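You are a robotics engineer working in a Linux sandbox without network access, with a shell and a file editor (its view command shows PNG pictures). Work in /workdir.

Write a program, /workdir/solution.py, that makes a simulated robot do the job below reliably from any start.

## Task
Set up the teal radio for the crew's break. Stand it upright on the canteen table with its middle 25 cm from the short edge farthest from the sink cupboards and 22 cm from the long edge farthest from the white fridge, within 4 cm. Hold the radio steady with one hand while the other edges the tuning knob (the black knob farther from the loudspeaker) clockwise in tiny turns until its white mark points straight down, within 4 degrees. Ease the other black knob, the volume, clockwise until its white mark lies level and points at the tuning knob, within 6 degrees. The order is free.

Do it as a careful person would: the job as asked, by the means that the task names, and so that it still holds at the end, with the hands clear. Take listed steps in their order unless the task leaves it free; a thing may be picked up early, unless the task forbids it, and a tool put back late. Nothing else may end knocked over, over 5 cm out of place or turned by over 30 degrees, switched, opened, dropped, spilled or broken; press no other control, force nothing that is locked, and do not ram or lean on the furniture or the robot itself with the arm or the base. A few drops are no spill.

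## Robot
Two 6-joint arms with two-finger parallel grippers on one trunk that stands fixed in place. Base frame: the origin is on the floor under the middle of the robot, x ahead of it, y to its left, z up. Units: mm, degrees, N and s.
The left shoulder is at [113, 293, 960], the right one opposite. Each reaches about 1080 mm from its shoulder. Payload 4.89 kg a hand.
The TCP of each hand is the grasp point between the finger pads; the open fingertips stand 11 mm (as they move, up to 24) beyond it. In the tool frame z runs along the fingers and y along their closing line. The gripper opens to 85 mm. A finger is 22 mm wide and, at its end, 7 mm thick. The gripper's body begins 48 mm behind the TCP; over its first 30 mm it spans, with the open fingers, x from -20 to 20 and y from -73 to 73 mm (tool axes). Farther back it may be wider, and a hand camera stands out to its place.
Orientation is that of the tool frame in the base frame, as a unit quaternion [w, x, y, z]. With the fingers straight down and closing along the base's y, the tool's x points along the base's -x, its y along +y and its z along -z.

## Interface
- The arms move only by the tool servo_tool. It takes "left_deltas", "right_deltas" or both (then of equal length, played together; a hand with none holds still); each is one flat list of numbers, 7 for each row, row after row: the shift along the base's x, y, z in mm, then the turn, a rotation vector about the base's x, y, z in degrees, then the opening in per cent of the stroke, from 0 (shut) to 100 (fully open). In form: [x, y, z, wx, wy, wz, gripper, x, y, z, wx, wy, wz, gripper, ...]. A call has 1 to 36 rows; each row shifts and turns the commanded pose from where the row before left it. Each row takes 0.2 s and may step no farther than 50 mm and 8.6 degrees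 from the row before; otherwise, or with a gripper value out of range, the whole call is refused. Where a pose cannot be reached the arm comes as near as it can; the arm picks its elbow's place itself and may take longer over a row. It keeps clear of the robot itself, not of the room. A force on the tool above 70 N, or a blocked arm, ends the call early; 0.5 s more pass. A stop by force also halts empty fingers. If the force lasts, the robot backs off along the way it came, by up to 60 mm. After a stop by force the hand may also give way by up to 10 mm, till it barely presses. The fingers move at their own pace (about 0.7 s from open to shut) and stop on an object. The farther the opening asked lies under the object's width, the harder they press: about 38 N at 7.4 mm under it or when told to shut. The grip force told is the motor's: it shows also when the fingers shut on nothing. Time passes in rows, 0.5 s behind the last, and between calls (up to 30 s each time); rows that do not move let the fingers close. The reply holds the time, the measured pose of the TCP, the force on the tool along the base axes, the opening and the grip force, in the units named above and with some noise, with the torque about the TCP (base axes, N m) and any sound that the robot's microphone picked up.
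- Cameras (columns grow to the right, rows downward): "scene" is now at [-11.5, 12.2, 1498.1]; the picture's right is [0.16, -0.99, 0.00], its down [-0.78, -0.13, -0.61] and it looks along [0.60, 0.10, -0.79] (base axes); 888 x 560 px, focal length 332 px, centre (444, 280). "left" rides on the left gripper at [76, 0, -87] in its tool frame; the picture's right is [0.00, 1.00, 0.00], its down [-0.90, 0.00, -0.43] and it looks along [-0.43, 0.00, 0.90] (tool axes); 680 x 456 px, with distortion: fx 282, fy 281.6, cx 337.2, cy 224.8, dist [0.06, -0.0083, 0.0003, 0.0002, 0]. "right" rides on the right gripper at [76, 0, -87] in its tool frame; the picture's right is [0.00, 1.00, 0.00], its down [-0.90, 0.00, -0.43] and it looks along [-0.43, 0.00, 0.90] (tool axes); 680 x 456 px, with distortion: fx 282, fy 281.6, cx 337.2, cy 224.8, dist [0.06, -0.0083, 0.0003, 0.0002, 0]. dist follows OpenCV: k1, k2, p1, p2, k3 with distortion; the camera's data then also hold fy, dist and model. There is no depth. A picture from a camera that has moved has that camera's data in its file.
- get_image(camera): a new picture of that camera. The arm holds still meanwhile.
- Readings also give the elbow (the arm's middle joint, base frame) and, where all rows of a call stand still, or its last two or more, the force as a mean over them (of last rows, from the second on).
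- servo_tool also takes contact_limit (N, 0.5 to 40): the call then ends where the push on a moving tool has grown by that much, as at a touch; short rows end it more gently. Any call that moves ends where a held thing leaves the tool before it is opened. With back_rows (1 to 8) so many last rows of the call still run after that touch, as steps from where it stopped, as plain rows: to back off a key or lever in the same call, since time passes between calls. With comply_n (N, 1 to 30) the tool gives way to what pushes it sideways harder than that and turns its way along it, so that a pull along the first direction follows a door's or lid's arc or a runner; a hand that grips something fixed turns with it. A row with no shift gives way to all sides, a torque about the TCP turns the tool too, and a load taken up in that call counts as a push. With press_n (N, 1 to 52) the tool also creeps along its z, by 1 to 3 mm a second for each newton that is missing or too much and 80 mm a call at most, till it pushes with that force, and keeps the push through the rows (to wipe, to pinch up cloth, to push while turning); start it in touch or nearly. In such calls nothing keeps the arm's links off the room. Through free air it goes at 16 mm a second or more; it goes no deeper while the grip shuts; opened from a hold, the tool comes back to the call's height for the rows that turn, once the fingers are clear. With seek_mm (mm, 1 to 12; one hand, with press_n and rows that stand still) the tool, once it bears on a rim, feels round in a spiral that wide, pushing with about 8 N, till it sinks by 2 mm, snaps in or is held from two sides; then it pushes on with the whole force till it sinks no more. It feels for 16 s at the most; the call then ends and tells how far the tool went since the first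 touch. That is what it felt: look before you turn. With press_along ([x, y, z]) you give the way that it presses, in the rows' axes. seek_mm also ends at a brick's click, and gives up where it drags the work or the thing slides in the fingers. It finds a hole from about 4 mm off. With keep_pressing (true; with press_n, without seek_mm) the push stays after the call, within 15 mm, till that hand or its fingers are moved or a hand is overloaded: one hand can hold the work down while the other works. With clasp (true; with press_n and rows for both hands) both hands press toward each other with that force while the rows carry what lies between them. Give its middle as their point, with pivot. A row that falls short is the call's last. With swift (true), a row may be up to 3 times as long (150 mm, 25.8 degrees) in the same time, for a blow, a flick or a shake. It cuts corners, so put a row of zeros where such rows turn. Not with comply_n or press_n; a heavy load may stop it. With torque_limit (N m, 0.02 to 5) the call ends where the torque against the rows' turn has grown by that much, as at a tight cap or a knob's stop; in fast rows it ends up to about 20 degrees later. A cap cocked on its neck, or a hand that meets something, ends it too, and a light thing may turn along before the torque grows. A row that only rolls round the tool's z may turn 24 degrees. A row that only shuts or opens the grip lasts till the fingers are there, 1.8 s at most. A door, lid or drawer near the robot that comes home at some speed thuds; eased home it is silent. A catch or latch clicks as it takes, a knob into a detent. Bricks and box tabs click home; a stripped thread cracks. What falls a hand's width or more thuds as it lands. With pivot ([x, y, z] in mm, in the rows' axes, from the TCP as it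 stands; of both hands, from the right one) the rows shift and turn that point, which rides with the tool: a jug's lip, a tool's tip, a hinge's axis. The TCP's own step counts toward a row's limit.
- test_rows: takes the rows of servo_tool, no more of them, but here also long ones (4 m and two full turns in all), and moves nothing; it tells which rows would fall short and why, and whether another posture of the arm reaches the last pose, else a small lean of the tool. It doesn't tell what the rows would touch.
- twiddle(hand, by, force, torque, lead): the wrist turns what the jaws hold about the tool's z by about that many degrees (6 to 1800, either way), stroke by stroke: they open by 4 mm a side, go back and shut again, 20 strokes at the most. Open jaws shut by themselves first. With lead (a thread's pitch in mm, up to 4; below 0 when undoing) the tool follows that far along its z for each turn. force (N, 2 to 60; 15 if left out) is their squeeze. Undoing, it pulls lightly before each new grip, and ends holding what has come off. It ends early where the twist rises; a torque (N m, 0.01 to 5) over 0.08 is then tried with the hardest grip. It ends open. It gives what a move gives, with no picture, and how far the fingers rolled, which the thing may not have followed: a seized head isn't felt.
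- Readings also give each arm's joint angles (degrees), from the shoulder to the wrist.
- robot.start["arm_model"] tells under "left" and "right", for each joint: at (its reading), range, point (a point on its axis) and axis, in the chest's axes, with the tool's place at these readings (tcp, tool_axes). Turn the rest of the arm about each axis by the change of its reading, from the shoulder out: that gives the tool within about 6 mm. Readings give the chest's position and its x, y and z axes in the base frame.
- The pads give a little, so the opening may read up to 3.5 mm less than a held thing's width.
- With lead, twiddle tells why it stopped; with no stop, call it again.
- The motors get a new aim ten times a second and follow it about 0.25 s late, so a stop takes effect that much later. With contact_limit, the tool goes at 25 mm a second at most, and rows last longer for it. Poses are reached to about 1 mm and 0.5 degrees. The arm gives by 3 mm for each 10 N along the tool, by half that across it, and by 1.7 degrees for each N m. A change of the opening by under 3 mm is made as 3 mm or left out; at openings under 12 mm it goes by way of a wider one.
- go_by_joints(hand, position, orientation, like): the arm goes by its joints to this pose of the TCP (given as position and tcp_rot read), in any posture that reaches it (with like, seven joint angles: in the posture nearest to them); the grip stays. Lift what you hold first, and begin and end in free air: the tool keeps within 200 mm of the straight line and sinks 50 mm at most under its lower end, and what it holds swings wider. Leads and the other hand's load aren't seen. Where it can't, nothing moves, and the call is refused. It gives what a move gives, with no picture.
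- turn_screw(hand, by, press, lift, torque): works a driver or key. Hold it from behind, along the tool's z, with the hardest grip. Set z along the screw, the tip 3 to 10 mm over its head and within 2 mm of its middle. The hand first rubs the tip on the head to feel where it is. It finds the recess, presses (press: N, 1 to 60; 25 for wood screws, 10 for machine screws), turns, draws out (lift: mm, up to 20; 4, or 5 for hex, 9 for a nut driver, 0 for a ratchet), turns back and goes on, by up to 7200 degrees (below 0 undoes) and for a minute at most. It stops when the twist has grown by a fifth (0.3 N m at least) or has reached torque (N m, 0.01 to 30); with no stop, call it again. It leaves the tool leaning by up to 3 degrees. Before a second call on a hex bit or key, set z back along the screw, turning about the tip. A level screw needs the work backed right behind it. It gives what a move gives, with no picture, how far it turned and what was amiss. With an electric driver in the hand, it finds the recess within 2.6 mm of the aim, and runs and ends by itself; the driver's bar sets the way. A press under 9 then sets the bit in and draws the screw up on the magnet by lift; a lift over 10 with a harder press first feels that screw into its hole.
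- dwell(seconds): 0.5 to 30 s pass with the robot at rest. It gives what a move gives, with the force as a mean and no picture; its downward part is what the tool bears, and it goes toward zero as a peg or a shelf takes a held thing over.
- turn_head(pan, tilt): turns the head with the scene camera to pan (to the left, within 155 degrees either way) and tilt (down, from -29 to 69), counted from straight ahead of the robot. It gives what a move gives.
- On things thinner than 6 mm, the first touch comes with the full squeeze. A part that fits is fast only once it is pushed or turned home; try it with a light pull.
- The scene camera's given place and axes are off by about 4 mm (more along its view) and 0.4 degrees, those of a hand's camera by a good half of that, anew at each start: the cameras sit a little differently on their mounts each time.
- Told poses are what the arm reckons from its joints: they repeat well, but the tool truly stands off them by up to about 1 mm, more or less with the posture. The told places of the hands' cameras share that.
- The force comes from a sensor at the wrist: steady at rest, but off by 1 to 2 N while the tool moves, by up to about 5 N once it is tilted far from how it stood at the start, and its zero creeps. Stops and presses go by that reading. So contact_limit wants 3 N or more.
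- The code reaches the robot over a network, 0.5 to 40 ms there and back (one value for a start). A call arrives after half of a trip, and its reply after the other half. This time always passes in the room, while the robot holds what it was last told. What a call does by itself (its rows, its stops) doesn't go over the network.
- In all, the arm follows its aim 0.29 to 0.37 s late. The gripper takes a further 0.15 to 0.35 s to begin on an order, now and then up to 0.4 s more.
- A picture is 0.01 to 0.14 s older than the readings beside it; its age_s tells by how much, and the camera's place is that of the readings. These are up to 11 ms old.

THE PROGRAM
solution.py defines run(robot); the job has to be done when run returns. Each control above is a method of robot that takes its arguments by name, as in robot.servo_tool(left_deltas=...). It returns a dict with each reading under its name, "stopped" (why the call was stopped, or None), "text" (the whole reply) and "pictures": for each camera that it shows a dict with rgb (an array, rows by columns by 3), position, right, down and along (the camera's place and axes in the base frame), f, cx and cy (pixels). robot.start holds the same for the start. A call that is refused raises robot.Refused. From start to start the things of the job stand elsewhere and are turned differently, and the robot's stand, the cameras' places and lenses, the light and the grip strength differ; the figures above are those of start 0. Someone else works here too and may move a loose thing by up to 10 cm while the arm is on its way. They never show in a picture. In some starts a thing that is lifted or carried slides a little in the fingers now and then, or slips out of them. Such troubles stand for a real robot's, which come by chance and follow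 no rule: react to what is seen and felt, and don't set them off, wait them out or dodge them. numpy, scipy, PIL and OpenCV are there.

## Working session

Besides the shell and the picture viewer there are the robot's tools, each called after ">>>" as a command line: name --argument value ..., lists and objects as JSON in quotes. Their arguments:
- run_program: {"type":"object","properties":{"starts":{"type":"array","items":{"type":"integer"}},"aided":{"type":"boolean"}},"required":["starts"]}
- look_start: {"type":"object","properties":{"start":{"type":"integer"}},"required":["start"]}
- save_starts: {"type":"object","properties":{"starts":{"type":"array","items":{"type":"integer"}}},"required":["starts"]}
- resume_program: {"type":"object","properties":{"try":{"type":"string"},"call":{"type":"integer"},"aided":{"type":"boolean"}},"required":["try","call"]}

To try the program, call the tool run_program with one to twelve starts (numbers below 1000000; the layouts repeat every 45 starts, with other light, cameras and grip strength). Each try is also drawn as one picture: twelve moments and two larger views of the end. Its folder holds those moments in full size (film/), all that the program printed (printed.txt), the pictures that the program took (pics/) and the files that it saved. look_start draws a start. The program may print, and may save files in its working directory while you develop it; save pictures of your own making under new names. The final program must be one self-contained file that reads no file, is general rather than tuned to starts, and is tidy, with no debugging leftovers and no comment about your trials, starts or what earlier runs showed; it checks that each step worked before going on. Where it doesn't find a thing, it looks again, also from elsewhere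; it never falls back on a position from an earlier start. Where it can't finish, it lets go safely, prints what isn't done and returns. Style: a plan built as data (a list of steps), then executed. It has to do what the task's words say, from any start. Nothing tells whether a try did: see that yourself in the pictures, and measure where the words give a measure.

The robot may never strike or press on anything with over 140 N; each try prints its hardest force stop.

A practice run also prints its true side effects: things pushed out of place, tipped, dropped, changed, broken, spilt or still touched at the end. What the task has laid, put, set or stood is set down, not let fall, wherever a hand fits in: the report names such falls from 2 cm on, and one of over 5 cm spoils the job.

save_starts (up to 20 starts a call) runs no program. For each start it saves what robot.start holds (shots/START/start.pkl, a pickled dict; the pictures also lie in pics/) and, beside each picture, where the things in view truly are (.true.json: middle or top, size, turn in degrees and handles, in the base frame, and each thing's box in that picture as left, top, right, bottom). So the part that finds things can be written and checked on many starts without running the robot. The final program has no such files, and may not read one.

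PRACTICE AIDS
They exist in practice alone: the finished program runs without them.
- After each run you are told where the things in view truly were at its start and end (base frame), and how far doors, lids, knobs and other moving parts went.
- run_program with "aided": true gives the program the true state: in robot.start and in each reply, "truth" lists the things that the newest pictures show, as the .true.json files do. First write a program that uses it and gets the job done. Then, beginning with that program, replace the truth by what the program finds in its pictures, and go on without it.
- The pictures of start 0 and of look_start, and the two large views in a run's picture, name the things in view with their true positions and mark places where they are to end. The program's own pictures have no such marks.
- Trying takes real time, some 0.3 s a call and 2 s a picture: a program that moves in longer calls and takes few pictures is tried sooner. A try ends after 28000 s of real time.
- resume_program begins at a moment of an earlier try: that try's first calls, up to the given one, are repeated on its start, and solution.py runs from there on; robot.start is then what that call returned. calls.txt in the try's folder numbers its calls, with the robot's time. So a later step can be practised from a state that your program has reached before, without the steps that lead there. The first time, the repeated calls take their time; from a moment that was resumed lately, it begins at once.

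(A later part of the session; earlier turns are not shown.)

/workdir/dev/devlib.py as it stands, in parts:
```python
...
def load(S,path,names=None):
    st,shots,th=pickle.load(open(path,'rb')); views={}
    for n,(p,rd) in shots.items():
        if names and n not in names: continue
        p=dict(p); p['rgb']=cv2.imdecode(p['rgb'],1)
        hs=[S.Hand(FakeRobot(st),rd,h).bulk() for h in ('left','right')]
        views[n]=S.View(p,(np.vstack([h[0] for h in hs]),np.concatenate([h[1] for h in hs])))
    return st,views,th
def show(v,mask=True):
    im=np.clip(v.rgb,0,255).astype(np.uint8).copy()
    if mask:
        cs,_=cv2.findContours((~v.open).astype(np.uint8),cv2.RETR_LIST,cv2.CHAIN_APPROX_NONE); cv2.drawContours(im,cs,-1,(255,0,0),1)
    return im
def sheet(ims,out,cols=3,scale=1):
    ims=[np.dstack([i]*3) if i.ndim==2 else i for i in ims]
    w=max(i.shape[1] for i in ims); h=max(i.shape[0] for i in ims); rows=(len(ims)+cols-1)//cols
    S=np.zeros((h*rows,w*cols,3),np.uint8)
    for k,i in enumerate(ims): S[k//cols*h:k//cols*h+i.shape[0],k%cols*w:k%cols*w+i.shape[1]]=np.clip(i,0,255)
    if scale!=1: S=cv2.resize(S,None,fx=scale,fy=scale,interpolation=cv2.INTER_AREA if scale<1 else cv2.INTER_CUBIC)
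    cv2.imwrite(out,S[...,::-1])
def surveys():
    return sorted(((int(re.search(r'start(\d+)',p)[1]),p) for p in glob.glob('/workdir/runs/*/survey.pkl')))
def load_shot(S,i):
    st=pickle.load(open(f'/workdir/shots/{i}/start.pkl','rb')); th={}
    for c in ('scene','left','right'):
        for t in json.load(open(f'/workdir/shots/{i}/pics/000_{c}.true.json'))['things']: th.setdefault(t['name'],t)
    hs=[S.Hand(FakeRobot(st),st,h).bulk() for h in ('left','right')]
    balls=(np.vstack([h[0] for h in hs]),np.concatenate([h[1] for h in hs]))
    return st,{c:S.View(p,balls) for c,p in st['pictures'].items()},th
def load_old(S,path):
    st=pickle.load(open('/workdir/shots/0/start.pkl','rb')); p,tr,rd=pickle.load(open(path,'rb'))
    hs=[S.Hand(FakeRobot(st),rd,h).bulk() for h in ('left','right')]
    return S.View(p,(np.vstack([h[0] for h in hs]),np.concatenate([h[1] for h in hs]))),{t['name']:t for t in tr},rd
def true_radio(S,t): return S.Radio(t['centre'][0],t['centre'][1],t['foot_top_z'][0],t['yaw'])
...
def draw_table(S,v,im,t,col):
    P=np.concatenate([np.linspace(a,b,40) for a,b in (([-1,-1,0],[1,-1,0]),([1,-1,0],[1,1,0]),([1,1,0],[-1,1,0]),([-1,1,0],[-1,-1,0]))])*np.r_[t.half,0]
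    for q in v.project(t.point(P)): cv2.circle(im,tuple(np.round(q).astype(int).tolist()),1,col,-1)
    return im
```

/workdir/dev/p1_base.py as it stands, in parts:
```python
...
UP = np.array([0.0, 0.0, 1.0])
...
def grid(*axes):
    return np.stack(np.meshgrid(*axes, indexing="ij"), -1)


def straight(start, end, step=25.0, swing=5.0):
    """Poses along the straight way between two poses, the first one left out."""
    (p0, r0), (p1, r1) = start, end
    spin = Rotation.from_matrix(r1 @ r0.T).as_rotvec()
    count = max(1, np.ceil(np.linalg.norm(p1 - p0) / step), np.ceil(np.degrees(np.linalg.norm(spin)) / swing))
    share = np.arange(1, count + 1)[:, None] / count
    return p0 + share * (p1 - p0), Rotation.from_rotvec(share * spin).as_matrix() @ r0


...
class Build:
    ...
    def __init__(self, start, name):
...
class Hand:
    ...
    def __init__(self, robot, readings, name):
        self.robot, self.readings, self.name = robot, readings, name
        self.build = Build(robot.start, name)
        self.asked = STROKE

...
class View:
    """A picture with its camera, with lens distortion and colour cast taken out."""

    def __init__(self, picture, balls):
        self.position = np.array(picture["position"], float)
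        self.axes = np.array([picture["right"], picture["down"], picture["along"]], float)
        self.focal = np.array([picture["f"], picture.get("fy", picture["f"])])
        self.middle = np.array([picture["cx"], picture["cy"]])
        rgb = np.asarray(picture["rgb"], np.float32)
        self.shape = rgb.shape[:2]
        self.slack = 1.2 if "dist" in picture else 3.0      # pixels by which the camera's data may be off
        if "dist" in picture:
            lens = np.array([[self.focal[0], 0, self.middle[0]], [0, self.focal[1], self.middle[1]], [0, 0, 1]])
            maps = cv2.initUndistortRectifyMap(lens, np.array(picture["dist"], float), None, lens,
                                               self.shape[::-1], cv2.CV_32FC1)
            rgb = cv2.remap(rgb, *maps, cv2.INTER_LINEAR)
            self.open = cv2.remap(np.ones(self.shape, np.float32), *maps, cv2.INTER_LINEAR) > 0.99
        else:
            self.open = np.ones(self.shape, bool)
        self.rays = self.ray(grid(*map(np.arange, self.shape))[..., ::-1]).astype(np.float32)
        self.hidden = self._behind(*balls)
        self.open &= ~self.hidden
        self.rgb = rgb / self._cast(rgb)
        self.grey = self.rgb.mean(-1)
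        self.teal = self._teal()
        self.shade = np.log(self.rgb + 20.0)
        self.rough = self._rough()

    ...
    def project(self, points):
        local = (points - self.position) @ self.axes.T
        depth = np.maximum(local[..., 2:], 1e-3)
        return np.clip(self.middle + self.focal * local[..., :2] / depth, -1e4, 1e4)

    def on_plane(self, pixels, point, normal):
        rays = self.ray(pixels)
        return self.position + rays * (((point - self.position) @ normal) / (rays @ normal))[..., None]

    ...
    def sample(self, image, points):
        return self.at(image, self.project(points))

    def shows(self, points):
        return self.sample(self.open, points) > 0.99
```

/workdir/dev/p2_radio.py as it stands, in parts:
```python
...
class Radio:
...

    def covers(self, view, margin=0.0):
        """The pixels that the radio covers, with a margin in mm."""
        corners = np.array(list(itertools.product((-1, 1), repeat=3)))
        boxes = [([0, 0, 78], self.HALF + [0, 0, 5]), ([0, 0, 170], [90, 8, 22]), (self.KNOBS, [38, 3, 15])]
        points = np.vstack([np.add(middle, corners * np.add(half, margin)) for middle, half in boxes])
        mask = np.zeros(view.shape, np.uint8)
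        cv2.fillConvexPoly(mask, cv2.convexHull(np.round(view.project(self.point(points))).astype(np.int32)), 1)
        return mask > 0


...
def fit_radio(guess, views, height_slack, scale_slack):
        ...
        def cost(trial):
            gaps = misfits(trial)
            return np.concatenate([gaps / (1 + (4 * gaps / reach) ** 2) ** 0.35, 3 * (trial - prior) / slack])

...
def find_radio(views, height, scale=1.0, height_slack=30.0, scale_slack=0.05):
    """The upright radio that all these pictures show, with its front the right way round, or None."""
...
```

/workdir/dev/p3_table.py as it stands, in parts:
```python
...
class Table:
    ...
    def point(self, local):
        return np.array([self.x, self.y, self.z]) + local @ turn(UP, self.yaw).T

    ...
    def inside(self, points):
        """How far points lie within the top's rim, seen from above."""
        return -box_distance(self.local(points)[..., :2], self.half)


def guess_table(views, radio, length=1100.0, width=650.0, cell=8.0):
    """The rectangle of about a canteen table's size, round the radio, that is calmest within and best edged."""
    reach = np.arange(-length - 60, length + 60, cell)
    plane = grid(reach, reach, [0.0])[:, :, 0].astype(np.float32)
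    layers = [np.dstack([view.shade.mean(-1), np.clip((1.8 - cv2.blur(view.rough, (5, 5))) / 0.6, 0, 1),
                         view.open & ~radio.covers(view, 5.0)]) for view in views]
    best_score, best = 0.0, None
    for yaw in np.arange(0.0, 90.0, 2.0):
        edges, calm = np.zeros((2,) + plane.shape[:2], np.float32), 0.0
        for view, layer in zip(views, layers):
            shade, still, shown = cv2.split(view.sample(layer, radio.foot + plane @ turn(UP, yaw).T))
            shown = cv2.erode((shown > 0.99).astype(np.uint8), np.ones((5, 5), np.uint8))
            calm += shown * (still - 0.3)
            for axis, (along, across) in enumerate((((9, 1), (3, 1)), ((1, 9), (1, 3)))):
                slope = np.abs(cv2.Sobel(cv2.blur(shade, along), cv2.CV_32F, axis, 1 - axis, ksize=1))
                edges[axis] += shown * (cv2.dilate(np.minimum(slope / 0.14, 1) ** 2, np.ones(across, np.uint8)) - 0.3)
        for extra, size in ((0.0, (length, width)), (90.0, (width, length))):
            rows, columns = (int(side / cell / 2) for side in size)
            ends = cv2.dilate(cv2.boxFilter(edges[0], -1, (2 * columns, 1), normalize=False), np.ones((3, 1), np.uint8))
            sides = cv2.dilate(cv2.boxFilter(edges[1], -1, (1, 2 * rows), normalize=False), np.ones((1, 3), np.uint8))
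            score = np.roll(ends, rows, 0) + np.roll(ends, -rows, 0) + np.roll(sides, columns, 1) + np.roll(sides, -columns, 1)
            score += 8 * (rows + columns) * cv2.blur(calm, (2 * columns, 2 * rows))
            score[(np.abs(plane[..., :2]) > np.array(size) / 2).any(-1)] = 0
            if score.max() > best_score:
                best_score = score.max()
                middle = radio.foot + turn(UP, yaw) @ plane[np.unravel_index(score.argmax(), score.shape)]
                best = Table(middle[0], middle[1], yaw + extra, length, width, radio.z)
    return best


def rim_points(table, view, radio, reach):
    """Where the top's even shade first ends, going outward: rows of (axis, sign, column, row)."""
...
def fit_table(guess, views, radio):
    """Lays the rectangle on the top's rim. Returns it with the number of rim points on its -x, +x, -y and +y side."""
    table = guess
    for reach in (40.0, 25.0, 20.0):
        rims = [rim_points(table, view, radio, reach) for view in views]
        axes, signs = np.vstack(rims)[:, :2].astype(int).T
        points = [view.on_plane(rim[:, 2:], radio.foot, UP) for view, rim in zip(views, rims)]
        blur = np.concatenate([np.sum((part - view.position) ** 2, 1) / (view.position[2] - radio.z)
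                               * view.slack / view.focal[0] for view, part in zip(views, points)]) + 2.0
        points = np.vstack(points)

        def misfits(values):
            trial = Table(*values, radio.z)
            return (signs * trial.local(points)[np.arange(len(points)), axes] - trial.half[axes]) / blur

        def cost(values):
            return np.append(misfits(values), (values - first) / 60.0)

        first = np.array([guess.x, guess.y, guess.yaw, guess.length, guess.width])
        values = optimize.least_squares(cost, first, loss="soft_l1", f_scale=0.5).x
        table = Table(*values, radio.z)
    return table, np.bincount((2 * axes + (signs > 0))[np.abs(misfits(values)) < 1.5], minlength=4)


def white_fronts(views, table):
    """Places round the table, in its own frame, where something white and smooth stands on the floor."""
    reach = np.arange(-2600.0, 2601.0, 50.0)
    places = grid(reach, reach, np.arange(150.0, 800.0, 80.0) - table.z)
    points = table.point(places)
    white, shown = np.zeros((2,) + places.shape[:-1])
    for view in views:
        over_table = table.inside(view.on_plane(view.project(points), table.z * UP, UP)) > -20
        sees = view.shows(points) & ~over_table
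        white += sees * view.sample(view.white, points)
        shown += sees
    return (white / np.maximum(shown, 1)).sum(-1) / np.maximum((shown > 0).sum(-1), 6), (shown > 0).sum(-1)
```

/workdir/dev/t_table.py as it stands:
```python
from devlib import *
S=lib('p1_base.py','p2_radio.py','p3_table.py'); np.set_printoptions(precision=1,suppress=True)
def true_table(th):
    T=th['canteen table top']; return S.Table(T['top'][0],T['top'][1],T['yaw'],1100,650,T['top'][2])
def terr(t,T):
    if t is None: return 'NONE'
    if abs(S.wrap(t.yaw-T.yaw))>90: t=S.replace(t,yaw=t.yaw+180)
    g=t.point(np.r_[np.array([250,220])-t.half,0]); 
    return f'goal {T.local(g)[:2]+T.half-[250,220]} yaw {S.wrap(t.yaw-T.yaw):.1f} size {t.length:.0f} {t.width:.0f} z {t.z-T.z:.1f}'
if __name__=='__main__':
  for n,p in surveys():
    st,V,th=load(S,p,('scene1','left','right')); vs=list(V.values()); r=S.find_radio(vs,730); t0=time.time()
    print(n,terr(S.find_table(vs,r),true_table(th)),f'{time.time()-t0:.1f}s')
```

View /tmp/a.png

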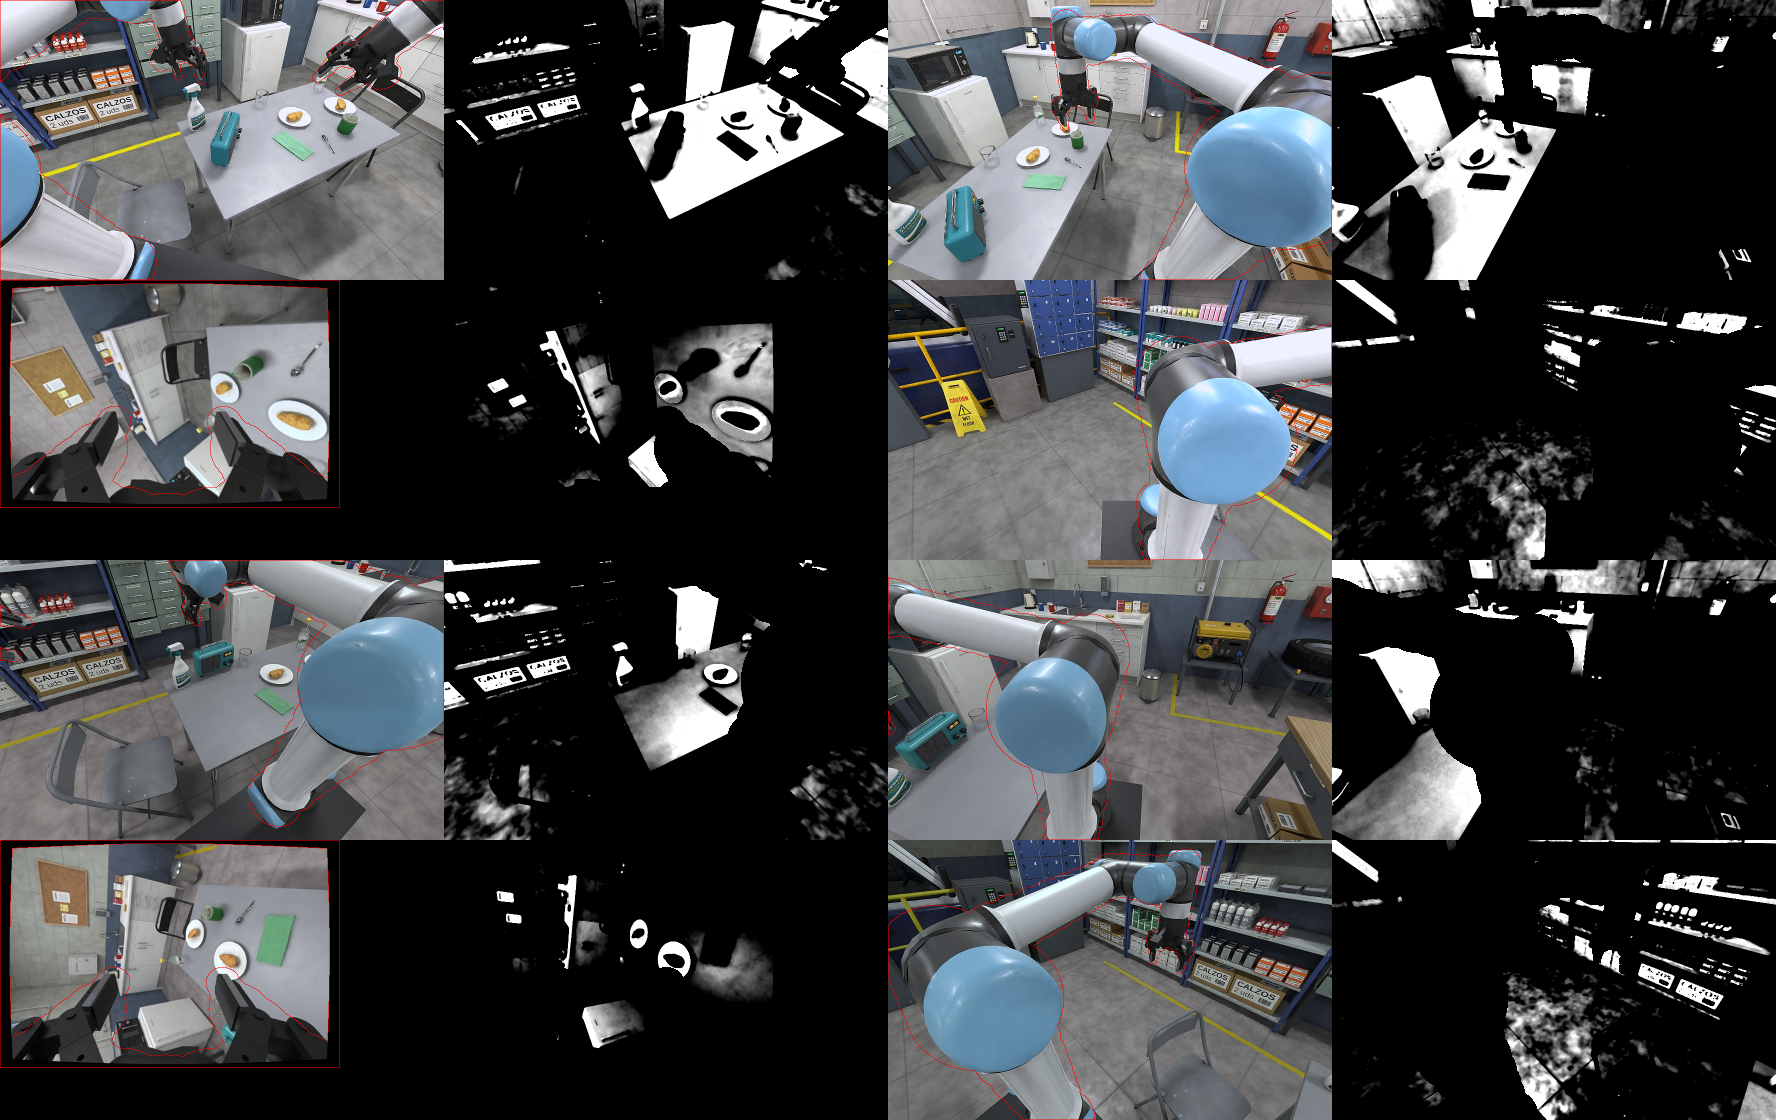

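View /tmp/b.png

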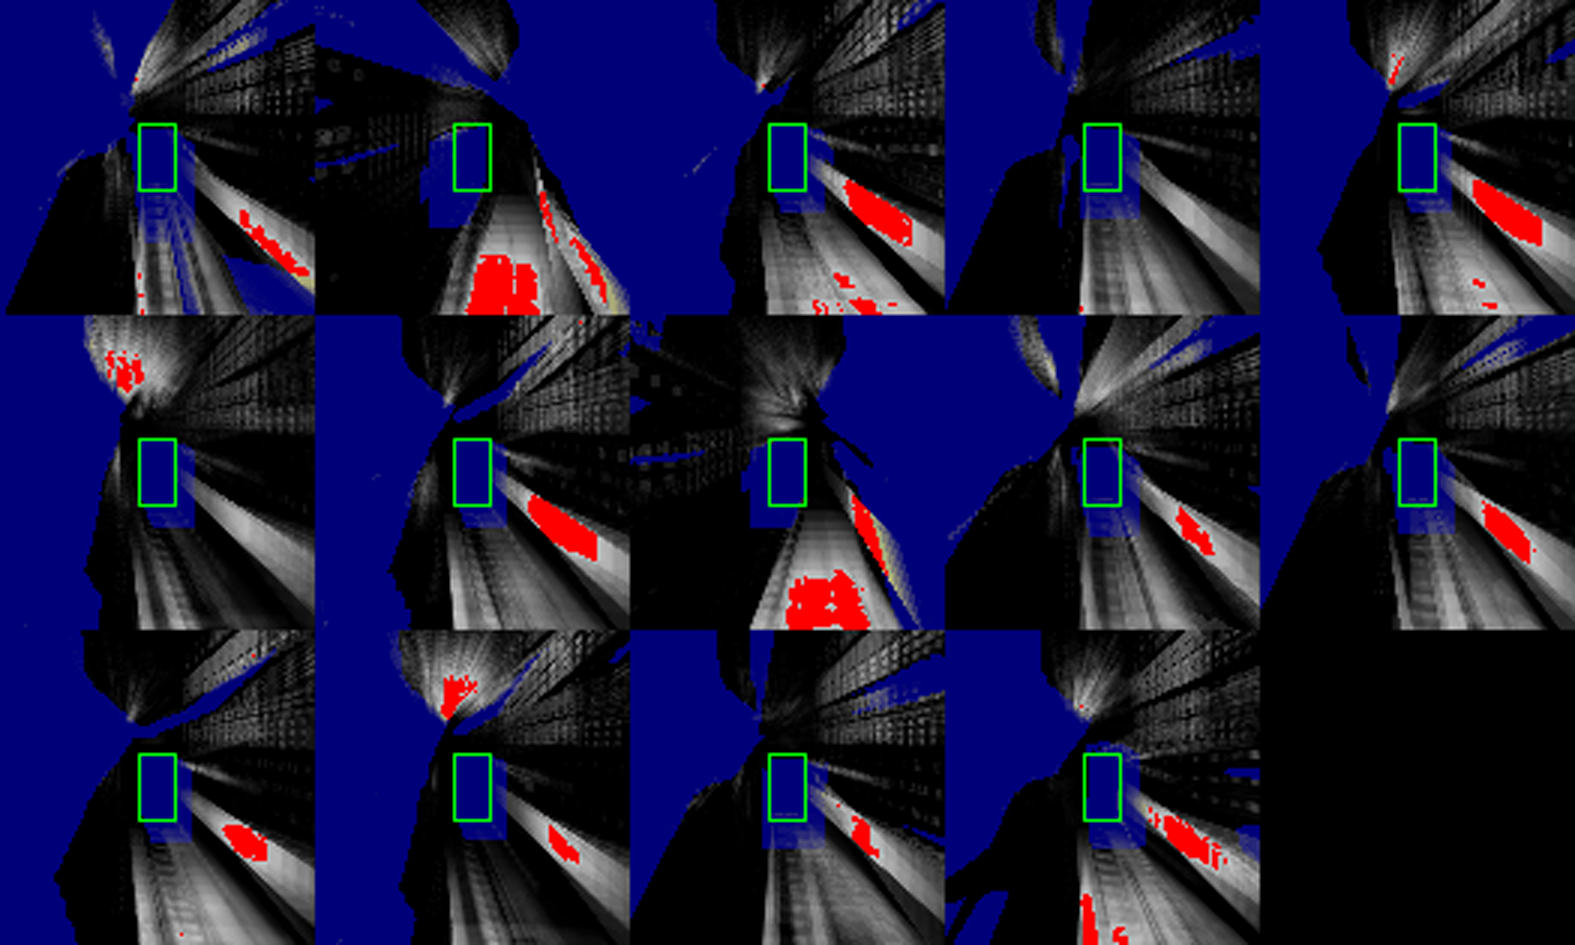

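```bash
cd /workdir/dev && cat > /tmp/v5.py <<'E'
import sys; sys.path.insert(0,'/workdir/dev')
from t_table import *
ims=[]
for n,p in surveys():
    st,V,th=load(S,p); T=true_table(th); o=[]
    tab=T.point(S.grid(np.linspace(-100,450,12),np.linspace(-300,300,12),[0.]).reshape(-1,3))
    cup=T.point(S.grid([1550.],np.linspace(-200,700,12),np.linspace(-300,50,6)).reshape(-1,3))
    for k,v in V.items():
        f=lambda P:(f'{np.median(v.sample(v.grey,P)[v.shows(P)]):.0f}' if v.shows(P).sum()>15 else '-')
        o.append(f'{k} {f(tab)}/{f(cup)}/{np.median(v.grey[v.open]):.0f}')
    print(n,*o)
    if n==75:
        vs=[V[k] for k in ('scene1','left','right')]; r=S.find_radio(vs,730); g=S.guess_table(vs,r); t,_=S.fit_table(g,vs,r); print(terr(g,T))
        for v in vs+[V['hend0']]:
            im=draw_table(S,v,draw_table(S,v,show(v),g,(0,255,0)),t,(0,0,255))
            for q in S.rim_points(g,v,r,40.): cv2.circle(im,tuple(np.round(q[2:]).astype(int).tolist()),2,(255,255,0),-1)
            ims.append(im)
sheet(ims,'/tmp/a.png',2,0.9)
E
python3 /tmp/v5.py
```

```text
15 scene0 135/-/110 scene1 128/-/105 left 125/131/110 right 138/-/126 end0 -/-/98 end1 -/-/103
42 scene0 153/178/123 scene1 153/178/122 left 163/39/133 right 146/137/128 end0 150/174/123 end1 -/-/115
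46 scene0 185/188/125 scene1 190/180/128 left 191/-/135 right 164/-/110 end0 190/186/141 hend0 176/173/141 end1 -/-/115
51 scene0 183/-/133 scene1 186/-/128 left 187/192/145 right 211/208/186 end0 184/-/127 hend0 185/181/151 end1 -/-/120 hend1 -/-/152
53 scene0 139/143/96 scene1 136/139/93 left 140/146/108 right 135/-/104 end0 136/141/100 hend0 129/126/108 end1 -/-/79
58 scene0 146/-/109 scene1 147/146/111 left 156/-/141 right 160/-/131 end0 150/147/123 hend0 131/127/115 end1 -/-/102 hend1 -/-/121
62 scene0 127/133/93 scene1 127/130/93 left 152/155/123 right 142/-/126 end0 128/132/110 hend0 135/137/122 end1 -/-/88
66 scene0 149/158/104 scene1 152/162/108 left 160/-/125 right 145/156/115 end0 152/161/111 hend0 156/160/130 end1 -/-/107 hend1 -/-/116
68 scene0 136/-/110 scene1 134/-/109 left 131/142/114 right 131/-/123 end0 -/-/112 hend0 142/161/139 end1 -/-/103 hend1 -/-/136
75 scene0 134/-/110 scene1 134/-/106 left 146/159/113 right 146/-/126 end0 -/-/109 hend0 151/164/142 end1 -/-/100 hend1 -/-/105
goal [  3.3 -15.3] yaw 1.0 size 1100 650 z 2.0
78 scene0 164/167/119 scene1 164/166/119 left 161/175/135 right 159/-/141 end0 166/169/129 hend0 165/162/144 end1 -/-/121
82 scene0 163/170/140 scene1 163/167/142 left 159/-/156 right 181/-/172 end0 162/177/150 hend0 175/174/158 end1 -/-/142
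83 scene0 178/-/121 scene1 169/-/114 left 171/181/128 right 198/-/151 end0 166/-/111 hend0 194/207/186 end1 -/-/116 hend1 -/-/132
86 scene0 157/164/132 scene1 148/154/124 left 192/-/156 right 174/-/117 end0 149/155/119 hend0 189/207/162 end1 -/-/116
```

View /tmp/a.png

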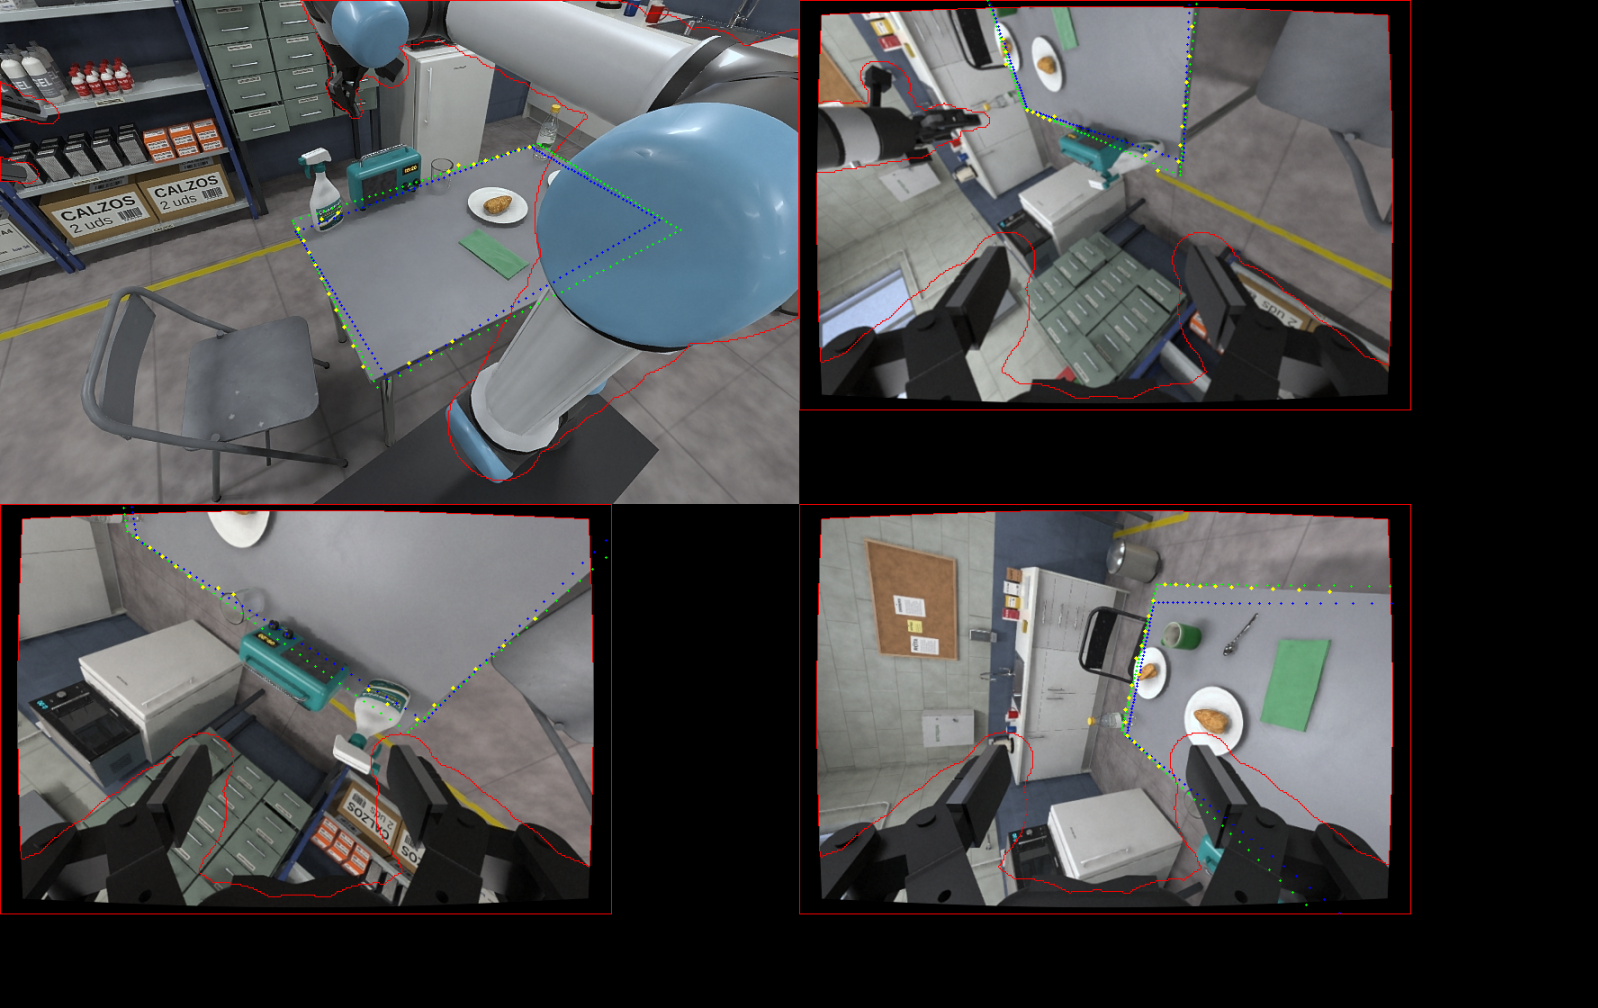

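```bash
cd /workdir/dev && python3 - <<'E'
s=open('p1_base.py').read()
s=s.replace('''def straight(start''','''def tamed(misfits):
    """Misfits for a least-squares fit in which those well over 1 count for little."""
    return misfits / (1 + misfits ** 2) ** 0.35


def straight(start''')
s=s.replace("""    def __init__(self, picture, balls):
""","""    def __init__(self, camera, picture, balls):
        self.camera = camera
""")
open('p1_base.py','w').write(s)
s=open('p2_radio.py').read()
s=s.replace("""            gaps = misfits(trial)
            return np.concatenate([gaps / (1 + (4 * gaps / reach) ** 2) ** 0.35, 3 * (trial - prior) / slack])""","""            return np.concatenate([reach / 4 * tamed(4 * misfits(trial) / reach), 3 * (trial - prior) / slack])""")
open('p2_radio.py','w').write(s)
s=open('p3_table.py').read()
s=s.replace("""            return np.append(misfits(values), (values - first) / 60.0)

        first = np.array([guess.x, guess.y, guess.yaw, guess.length, guess.width])
        values = optimize.least_squares(cost, first, loss="soft_l1", f_scale=0.5).x
""","""            return np.append(tamed(2 * misfits(values)), (values - first) / 30.0)

        values = optimize.least_squares(cost, values).x
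""").replace("""    table = guess
    for reach""","""    table = guess
    values = first = np.array([guess.x, guess.y, guess.yaw, guess.length, guess.width])
    for reach""")
a=s.index('def white_fronts')
s=s[:a]+'''def white_fronts(views, table):
    """How much white furniture stands off the table's -x, +x, -y and +y side: the share of the whitest upright patch."""
    top = table.point(grid(np.linspace(-0.9, 0.9, 20), np.linspace(-0.9, 0.9, 12), [0.0]) * [*table.half, 0])
    tops = {view.camera: [] for view in views}
    for view in views:
        tops[view.camera].extend(view.sample(view.grey, top)[view.shows(top)])
    reach = np.arange(-2400.0, 2401.0, 50.0)
    places = grid(reach, reach, np.arange(250.0, 800.0, 70.0) - table.z)
    points = table.point(places)
    white, shown = np.zeros((2,) + places.shape[:-1])
    for view in views:
        rgb = cv2.medianBlur(np.clip(view.rgb, 0, 255).astype(np.uint8), 7).astype(np.float32)
        grey = rgb.mean(-1) + 1
        mottle = cv2.medianBlur(np.abs(grey / cv2.medianBlur(grey.clip(1, 255).astype(np.uint8), 21) - 1), 5)
        bright = np.clip((grey / np.median(tops[view.camera] or [160.0]) - 0.8) / 0.12, 0, 1)
        pale = bright * (np.ptp(rgb, axis=-1) < 0.12 * grey) * (mottle < MOT)
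        sees = view.shows(points) & (table.inside(view.on_plane(view.project(points), table.z * UP, UP)) < -20)
        white += sees * view.sample(pale, points)
        shown += sees
        view.pale = pale
    white, shown = ((ndimage.uniform_filter(part.sum(-1), 5)) for part in (white, shown))
    share = white / np.maximum(shown, 0.7 * places.shape[2])
    beyond = np.abs(places[:, :, 0, :2]) - table.half
    zones = [(sign * places[:, :, 0, axis] > 0) & (beyond[..., axis] > 500) & (beyond[..., 1 - axis] < 0.5 * beyond[..., axis])
             for axis in (0, 1) for sign in (-1, 1)]
    return np.array([share[zone].max() for zone in zones]), share, zones
'''
open('p3_table.py','w').write(s)
s=open('devlib.py').read()
s=s.replace("views[n]=S.View(p,","cam='scene' if 'dist' not in p else min(('left','right'),key=lambda h:np.linalg.norm(np.subtract(rd[h+'_position'],p['position'])))\n        views[n]=S.View(cam,p,").replace("{c:S.View(p,balls)","{c:S.View(c,p,balls)").replace("return S.View(p,(np","return S.View('hand',p,(np")
open('devlib.py','w').write(s)
E
cat > /tmp/v4.py <<'E'
import sys; sys.path.insert(0,'/workdir/dev')
from t_table import *
ims=[];maps=[]; np.set_printoptions(precision=2)
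for n,p in surveys():
    st,V,th=load(S,p); vs=[V[k] for k in ('scene1','left','right')]; r=S.find_radio(vs,730); T=true_table(th)
    t,sup=S.fit_table(S.guess_table(vs,r),vs,r); t2,sup2=S.fit_table(t,list(V.values()),r)
    S.MOT=1; w0=S.white_fronts(list(V.values()),T)[0]
    S.MOT=0.02; w1=S.white_fronts(vs,T)[0]; w,m,z=S.white_fronts(list(V.values()),T)
    print(n,terr(t2,T),w0,w1,w)
    im=np.dstack([m*255,m*255,np.where(sum(z),m*255,120)]); cv2.rectangle(im,(48-6,48-11),(48+6,48+11),(0,255,0),1); maps.append(im)
    if n in (82,58): ims+=[x for k in ('scene1','end0','hend0','end1') for x in (show(V[k]),V[k].pale*255)]
sheet(ims,'/tmp/a.png',4,0.45); sheet(maps,'/tmp/b.png',5,2.5)
E
python3 /tmp/v4.py
```

```text
15 goal [1.78 0.23] yaw -0.1 size 1117 650 z -4.1 [1.   1.   0.79 1.  ] [0.48 0.98 0.41 0.99] [0.69 0.98 0.56 0.99]
42 goal [ 2.14 -8.49] yaw -0.2 size 1105 654 z -2.2 [0.93 1.   0.71 0.83] [0.54 1.   0.46 0.93] [0.68 1.   0.48 0.72]
46 goal [1.99 5.21] yaw -0.2 size 1115 652 z -7.1 [0.25 1.   0.08 0.98] [0.06 0.85 0.04 0.85] [0.05 0.92 0.04 0.94]
51 goal [-0.23  5.26] yaw -0.2 size 1105 647 z 0.5 [0.64 0.99 0.03 0.83] [0.02 0.97 0.   0.99] [0.54 0.97 0.01 0.82]
53 goal [8.93 4.32] yaw -0.0 size 1131 641 z -1.8 [0.48 0.97 0.   1.  ] [0.08 0.87 0.   1.  ] [0.25 0.94 0.   1.  ]
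58 goal [ 1.37 -0.58] yaw -0.4 size 1094 645 z 2.2 [0.98 0.98 0.88 1.  ] [0.2  0.94 0.38 1.  ] [0.77 0.88 0.66 1.  ]
62 goal [0.87 6.02] yaw -0.5 size 1094 648 z 4.2 [0.55 1.   0.84 1.  ] [0.12 0.98 0.35 1.  ] [0.29 0.98 0.48 1.  ]
66 goal [ 3.87 -0.78] yaw -0.3 size 1107 651 z -5.0 [0.93 1.   0.11 0.99] [0.44 1.   0.01 0.99] [0.68 1.   0.01 0.96]
68 goal [ 1.11 -1.13] yaw 0.4 size 1103 647 z -2.1 [1.   1.   0.91 1.  ] [0.72 1.   0.65 0.99] [0.79 0.99 0.67 0.99]
75 goal [ 3.28 -0.5 ] yaw 0.0 size 1101 646 z 2.0 [0.77 1.   0.76 1.  ] [0.74 0.99 0.57 0.99] [0.54 0.97 0.52 0.99]
78 goal [3.25 5.16] yaw -0.3 size 1097 641 z -0.8 [0.55 1.   0.2  1.  ] [0.08 0.99 0.12 1.  ] [0.39 0.97 0.15 1.  ]
82 goal [ 1.01 11.15] yaw -0.7 size 1101 646 z 0.8 [1.   1.   0.96 1.  ] [0.36 0.95 0.46 1.  ] [0.88 0.95 0.79 1.  ]
83 goal [3.26 1.79] yaw -0.0 size 1102 649 z 1.0 [0.7  1.   0.12 1.  ] [0.   1.   0.05 0.98] [0.51 0.98 0.08 0.99]
86 goal [0.44 1.64] yaw -0.0 size 1115 655 z -7.6 [0.99 0.99 0.52 1.  ] [0.38 0.98 0.33 1.  ] [0.81 0.94 0.42 1.  ]
```

View /tmp/a.png

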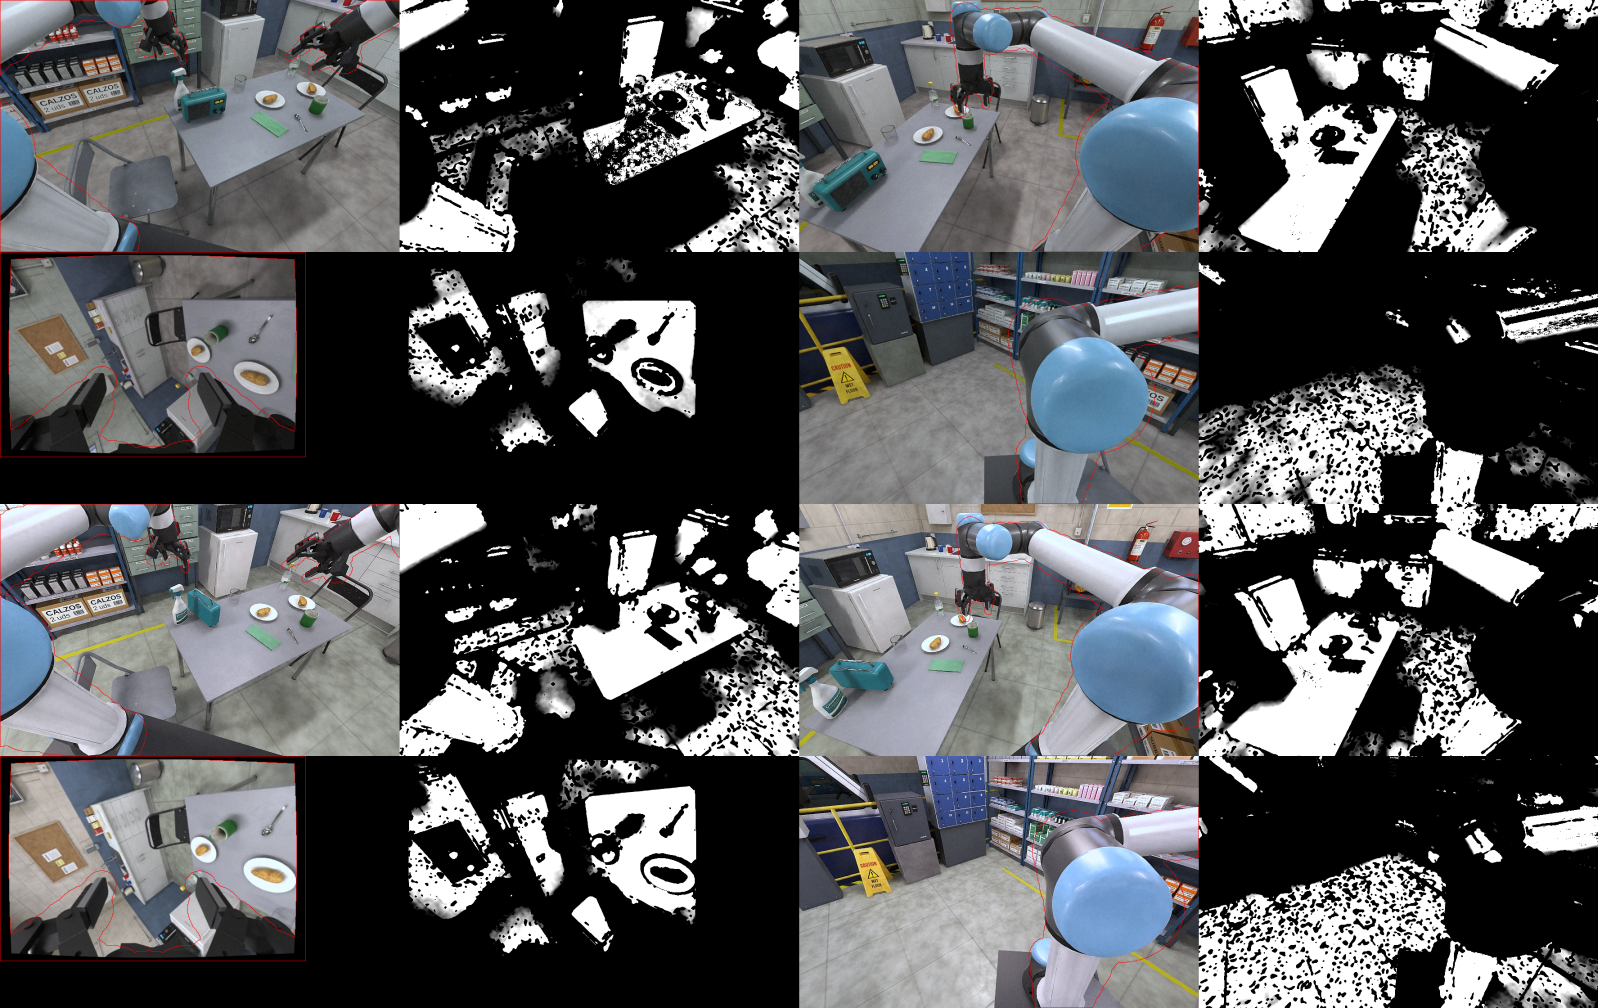

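```bash
cd /workdir/dev && python3 - <<'E'
s=open('p3_table.py').read()
s=s.replace("""        mottle = cv2.medianBlur(np.abs(grey / cv2.medianBlur(grey.clip(1, 255).astype(np.uint8), 21) - 1), 5)
""","""        mottle = MOTF(view, grey)
""").replace("< 0.12 * grey","< 0.15 * grey")
open('p3_table.py','w').write(s)
E
cat > /tmp/v4.py <<'E'
import sys; sys.path.insert(0,'/workdir/dev')
from t_table import *
ims=[];maps=[]; np.set_printoptions(precision=2)
def m1(view,grey):
    d=np.abs(grey/cv2.medianBlur(grey.round().clip(1,255).astype(np.uint8),21)-1)
    return cv2.medianBlur(np.clip(d*1000,0,255).round().astype(np.uint8),21)/1000
def m2(view,grey):
    d=np.abs(grey/cv2.medianBlur(grey.round().clip(1,255).astype(np.uint8),31)-1)
    return cv2.medianBlur(np.clip(d*1000,0,255).round().astype(np.uint8),25)/1000
R={}
for n,p in surveys():
    st,V,th=load(S,p); vs=[V[k] for k in ('scene1','left','right')]; T=true_table(th)
    for f,m in ((m1,.0075),(m1,.0095),(m2,.0125),(m2,.0095)):
        S.MOT=m; S.MOTF=f; R.setdefault((f.__name__,m,3),[]).append(S.white_fronts(vs,T)[0]); R.setdefault((f.__name__,m,8),[]).append(S.white_fronts(list(V.values()),T)[0])
    if n in (82,68): ims+=[x for k in ('scene1','end0','hend0','end1') for x in (show(V[k]),V[k].pale*255)]
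for k,v in R.items(): v=np.array(v); print(k,'false max',v[:,[0,2]].max(0),'true min',v[:,[1,3]].min(0),'margin',(v[:,[1,3]]-v[:,[0,2]]).min(0))
sheet(ims,'/tmp/a.png',4,0.45)
E
python3 /tmp/v4.py
```

```text
('m1', 0.0075, 3) false max [0.29 0.11] true min [0.62 0.85] margin [0.33 0.85]
('m1', 0.0075, 8) false max [0.29 0.15] true min [0.73 0.57] margin [0.49 0.52]
('m1', 0.0095, 3) false max [0.44 0.26] true min [0.79 0.85] margin [0.41 0.72]
('m1', 0.0095, 8) false max [0.52 0.31] true min [0.8  0.66] margin [0.37 0.56]
('m2', 0.0125, 3) false max [0.41 0.18] true min [0.49 0.77] margin [0.08 0.77]
('m2', 0.0125, 8) false max [0.4  0.24] true min [0.64 0.59] margin [0.37 0.47]
('m2', 0.0095, 3) false max [0.16 0.1 ] true min [0.44 0.74] margin [0.28 0.74]
('m2', 0.0095, 8) false max [0.17 0.09] true min [0.52 0.48] margin [0.37 0.43]
```

```bash
cd /workdir/dev && python3 - <<'E'
s=open('p3_table.py').read()
a=s.index('def white_fronts')
s=s[:a]+'''def white_fronts(views, table):
    """How surely white furniture stands off the table's -x, +x, -y and +y side, from 0 to 1.

    White is what a camera shows colourless, unmottled and about as bright as the table top or brighter.
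    """
    top = table.point(grid(np.linspace(-0.9, 0.9, 20), np.linspace(-0.9, 0.9, 12), [0.0]) * [*table.half, 0])
    tops = {view.camera: [] for view in views}
    for view in views:
        tops[view.camera].extend(view.sample(view.grey, top)[view.shows(top)])
    reach = np.arange(-2400.0, 2401.0, 50.0)
    places = grid(reach, reach, np.arange(250.0, 800.0, 70.0) - table.z)
    points = table.point(places)
    white, shown = np.zeros((2,) + places.shape[:2])
    for view in views:
        rgb = np.clip(view.rgb * 200 / np.median(tops[view.camera] or [160.0]), 0, 255)
        rgb = cv2.medianBlur(rgb.astype(np.uint8), 7)
        grey = cv2.cvtColor(rgb, cv2.COLOR_RGB2GRAY)
        even = cv2.medianBlur(cv2.absdiff(grey, cv2.medianBlur(grey, 21)), 21) <= 1
        pale = np.clip((grey - 160.0) / 24, 0, 1) * (np.ptp(rgb, axis=-1) < 0.15 * grey) * even
        sees = view.shows(points) & (view.sample(table.covers(view, 20.0), points) < 0.5)
        white += np.sum(sees * view.sample(pale, points), -1)
        shown += sees.sum(-1)
    share = ndimage.uniform_filter(white, 5) / np.maximum(ndimage.uniform_filter(shown, 5), 0.7 * places.shape[2])
    plan = places[:, :, 0, :2]
    beyond = np.abs(plan) - table.half
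    return np.array([share[(sign * plan[..., axis] > 0) & (beyond[..., axis] > 500)
                           & (beyond[..., 1 - axis] < beyond[..., axis] / 2)].max()
                     for axis, sign in itertools.product((0, 1), (-1, 1))])


def bare_top(view, table, radio):
    """The pixels that show the bare table top, shaded or not."""
    top = table.covers(view, -6.0) & view.open & ~radio.covers(view, 3.0)
    calm = top & (view.rough < 1.5)
    if calm.sum() < 300:
        return np.zeros(view.shape, bool)
    fine, coarse = (cv2.GaussianBlur(view.shade, (0, 0), sigma) for sigma in (1.0, 2.0))
    shade = coarse.mean(-1)
    tint = coarse - shade[..., None]
    detail = np.abs(fine.mean(-1) - shade)
    level = np.percentile(shade[calm], 75)
    thing = (np.abs(tint - np.median(tint[calm], 0)).max(-1) > 0.07) | (shade > level + 0.12) | (shade < level - 0.9)
    thing |= detail > max(0.012, 8 * np.median(detail[calm]))
    bare = top & ~(cv2.morphologyEx(thing.astype(np.uint8), cv2.MORPH_CLOSE, np.ones((7, 7), np.uint8)) > 0)
    labels = ndimage.label(bare)[0]
    sizes = np.bincount(labels[bare], minlength=labels.max() + 1)
    return bare & (sizes[labels] > 0.08 * sizes.max())
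'''
s=s.replace('''

def guess_table''','''
    def covers(self, view, margin=0.0):
        """The pixels that look at the top, with a margin in mm."""
        drop = np.minimum(view.rays[..., 2:], -1e-3)
        return self.inside(view.position + view.rays * (self.z - view.position[2]) / drop) > -margin


def guess_table''',1)
open('p3_table.py','w').write(s)
E
cat > /tmp/v4.py <<'E'
import sys; sys.path.insert(0,'/workdir/dev')
from t_table import *
ims=[];maps=[]; np.set_printoptions(precision=2)
for n,p in surveys():
    st,V,th=load(S,p); vs=[V[k] for k in ('scene1','left','right')]; T=true_table(th); r=S.find_radio(vs,730)
    print(n,S.white_fronts(vs,T),S.white_fronts(list(V.values()),T))
    if n in (15,42,51,82):
        t,_=S.fit_table(S.guess_table(vs,r),vs,r)
        for v in vs:
            b=S.bare_top(v,t,r); im=show(v); im[b]=im[b]*[1,.8,.5]; ys,xs=np.nonzero(t.covers(v,60)&v.open); im=im[max(ys.min()-40,0):ys.max(),xs.min():xs.max()]; k=min(600/im.shape[1],380/im.shape[0]); ims.append(cv2.resize(im,None,fx=k,fy=k))
sheet(ims,'/tmp/a.png',3)
E
python3 /tmp/v4.py
```

```text
15 [0.17 0.78 0.07 0.95] [0.11 0.78 0.14 0.96]
42 [0.17 1.   0.03 0.97] [0.22 1.   0.05 0.66]
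46 [0.02 0.76 0.01 0.86] [0.02 0.76 0.01 0.93]
51 [0.02 0.79 0.   0.95] [0.26 0.83 0.   0.98]
53 [0.01 0.86 0.   1.  ] [0.08 0.86 0.   1.  ]
58 [0.03 0.82 0.11 0.98] [0.21 0.79 0.14 0.99]
62 [0.17 0.92 0.02 0.99] [0.32 0.88 0.04 0.99]
66 [0.2  0.99 0.   0.91] [0.23 0.99 0.   0.89]
68 [0.13 0.62 0.15 0.96] [0.28 0.76 0.12 0.98]
75 [0.24 0.83 0.1  0.96] [0.14 0.79 0.19 0.98]
78 [0.06 0.89 0.09 0.94] [0.11 0.83 0.09 0.94]
82 [0.33 0.85 0.14 0.93] [0.37 0.85 0.15 0.95]
83 [0.   1.   0.02 0.94] [0.27 0.91 0.03 0.98]
86 [0.17 0.9  0.11 0.98] [0.31 0.89 0.16 0.99]
```

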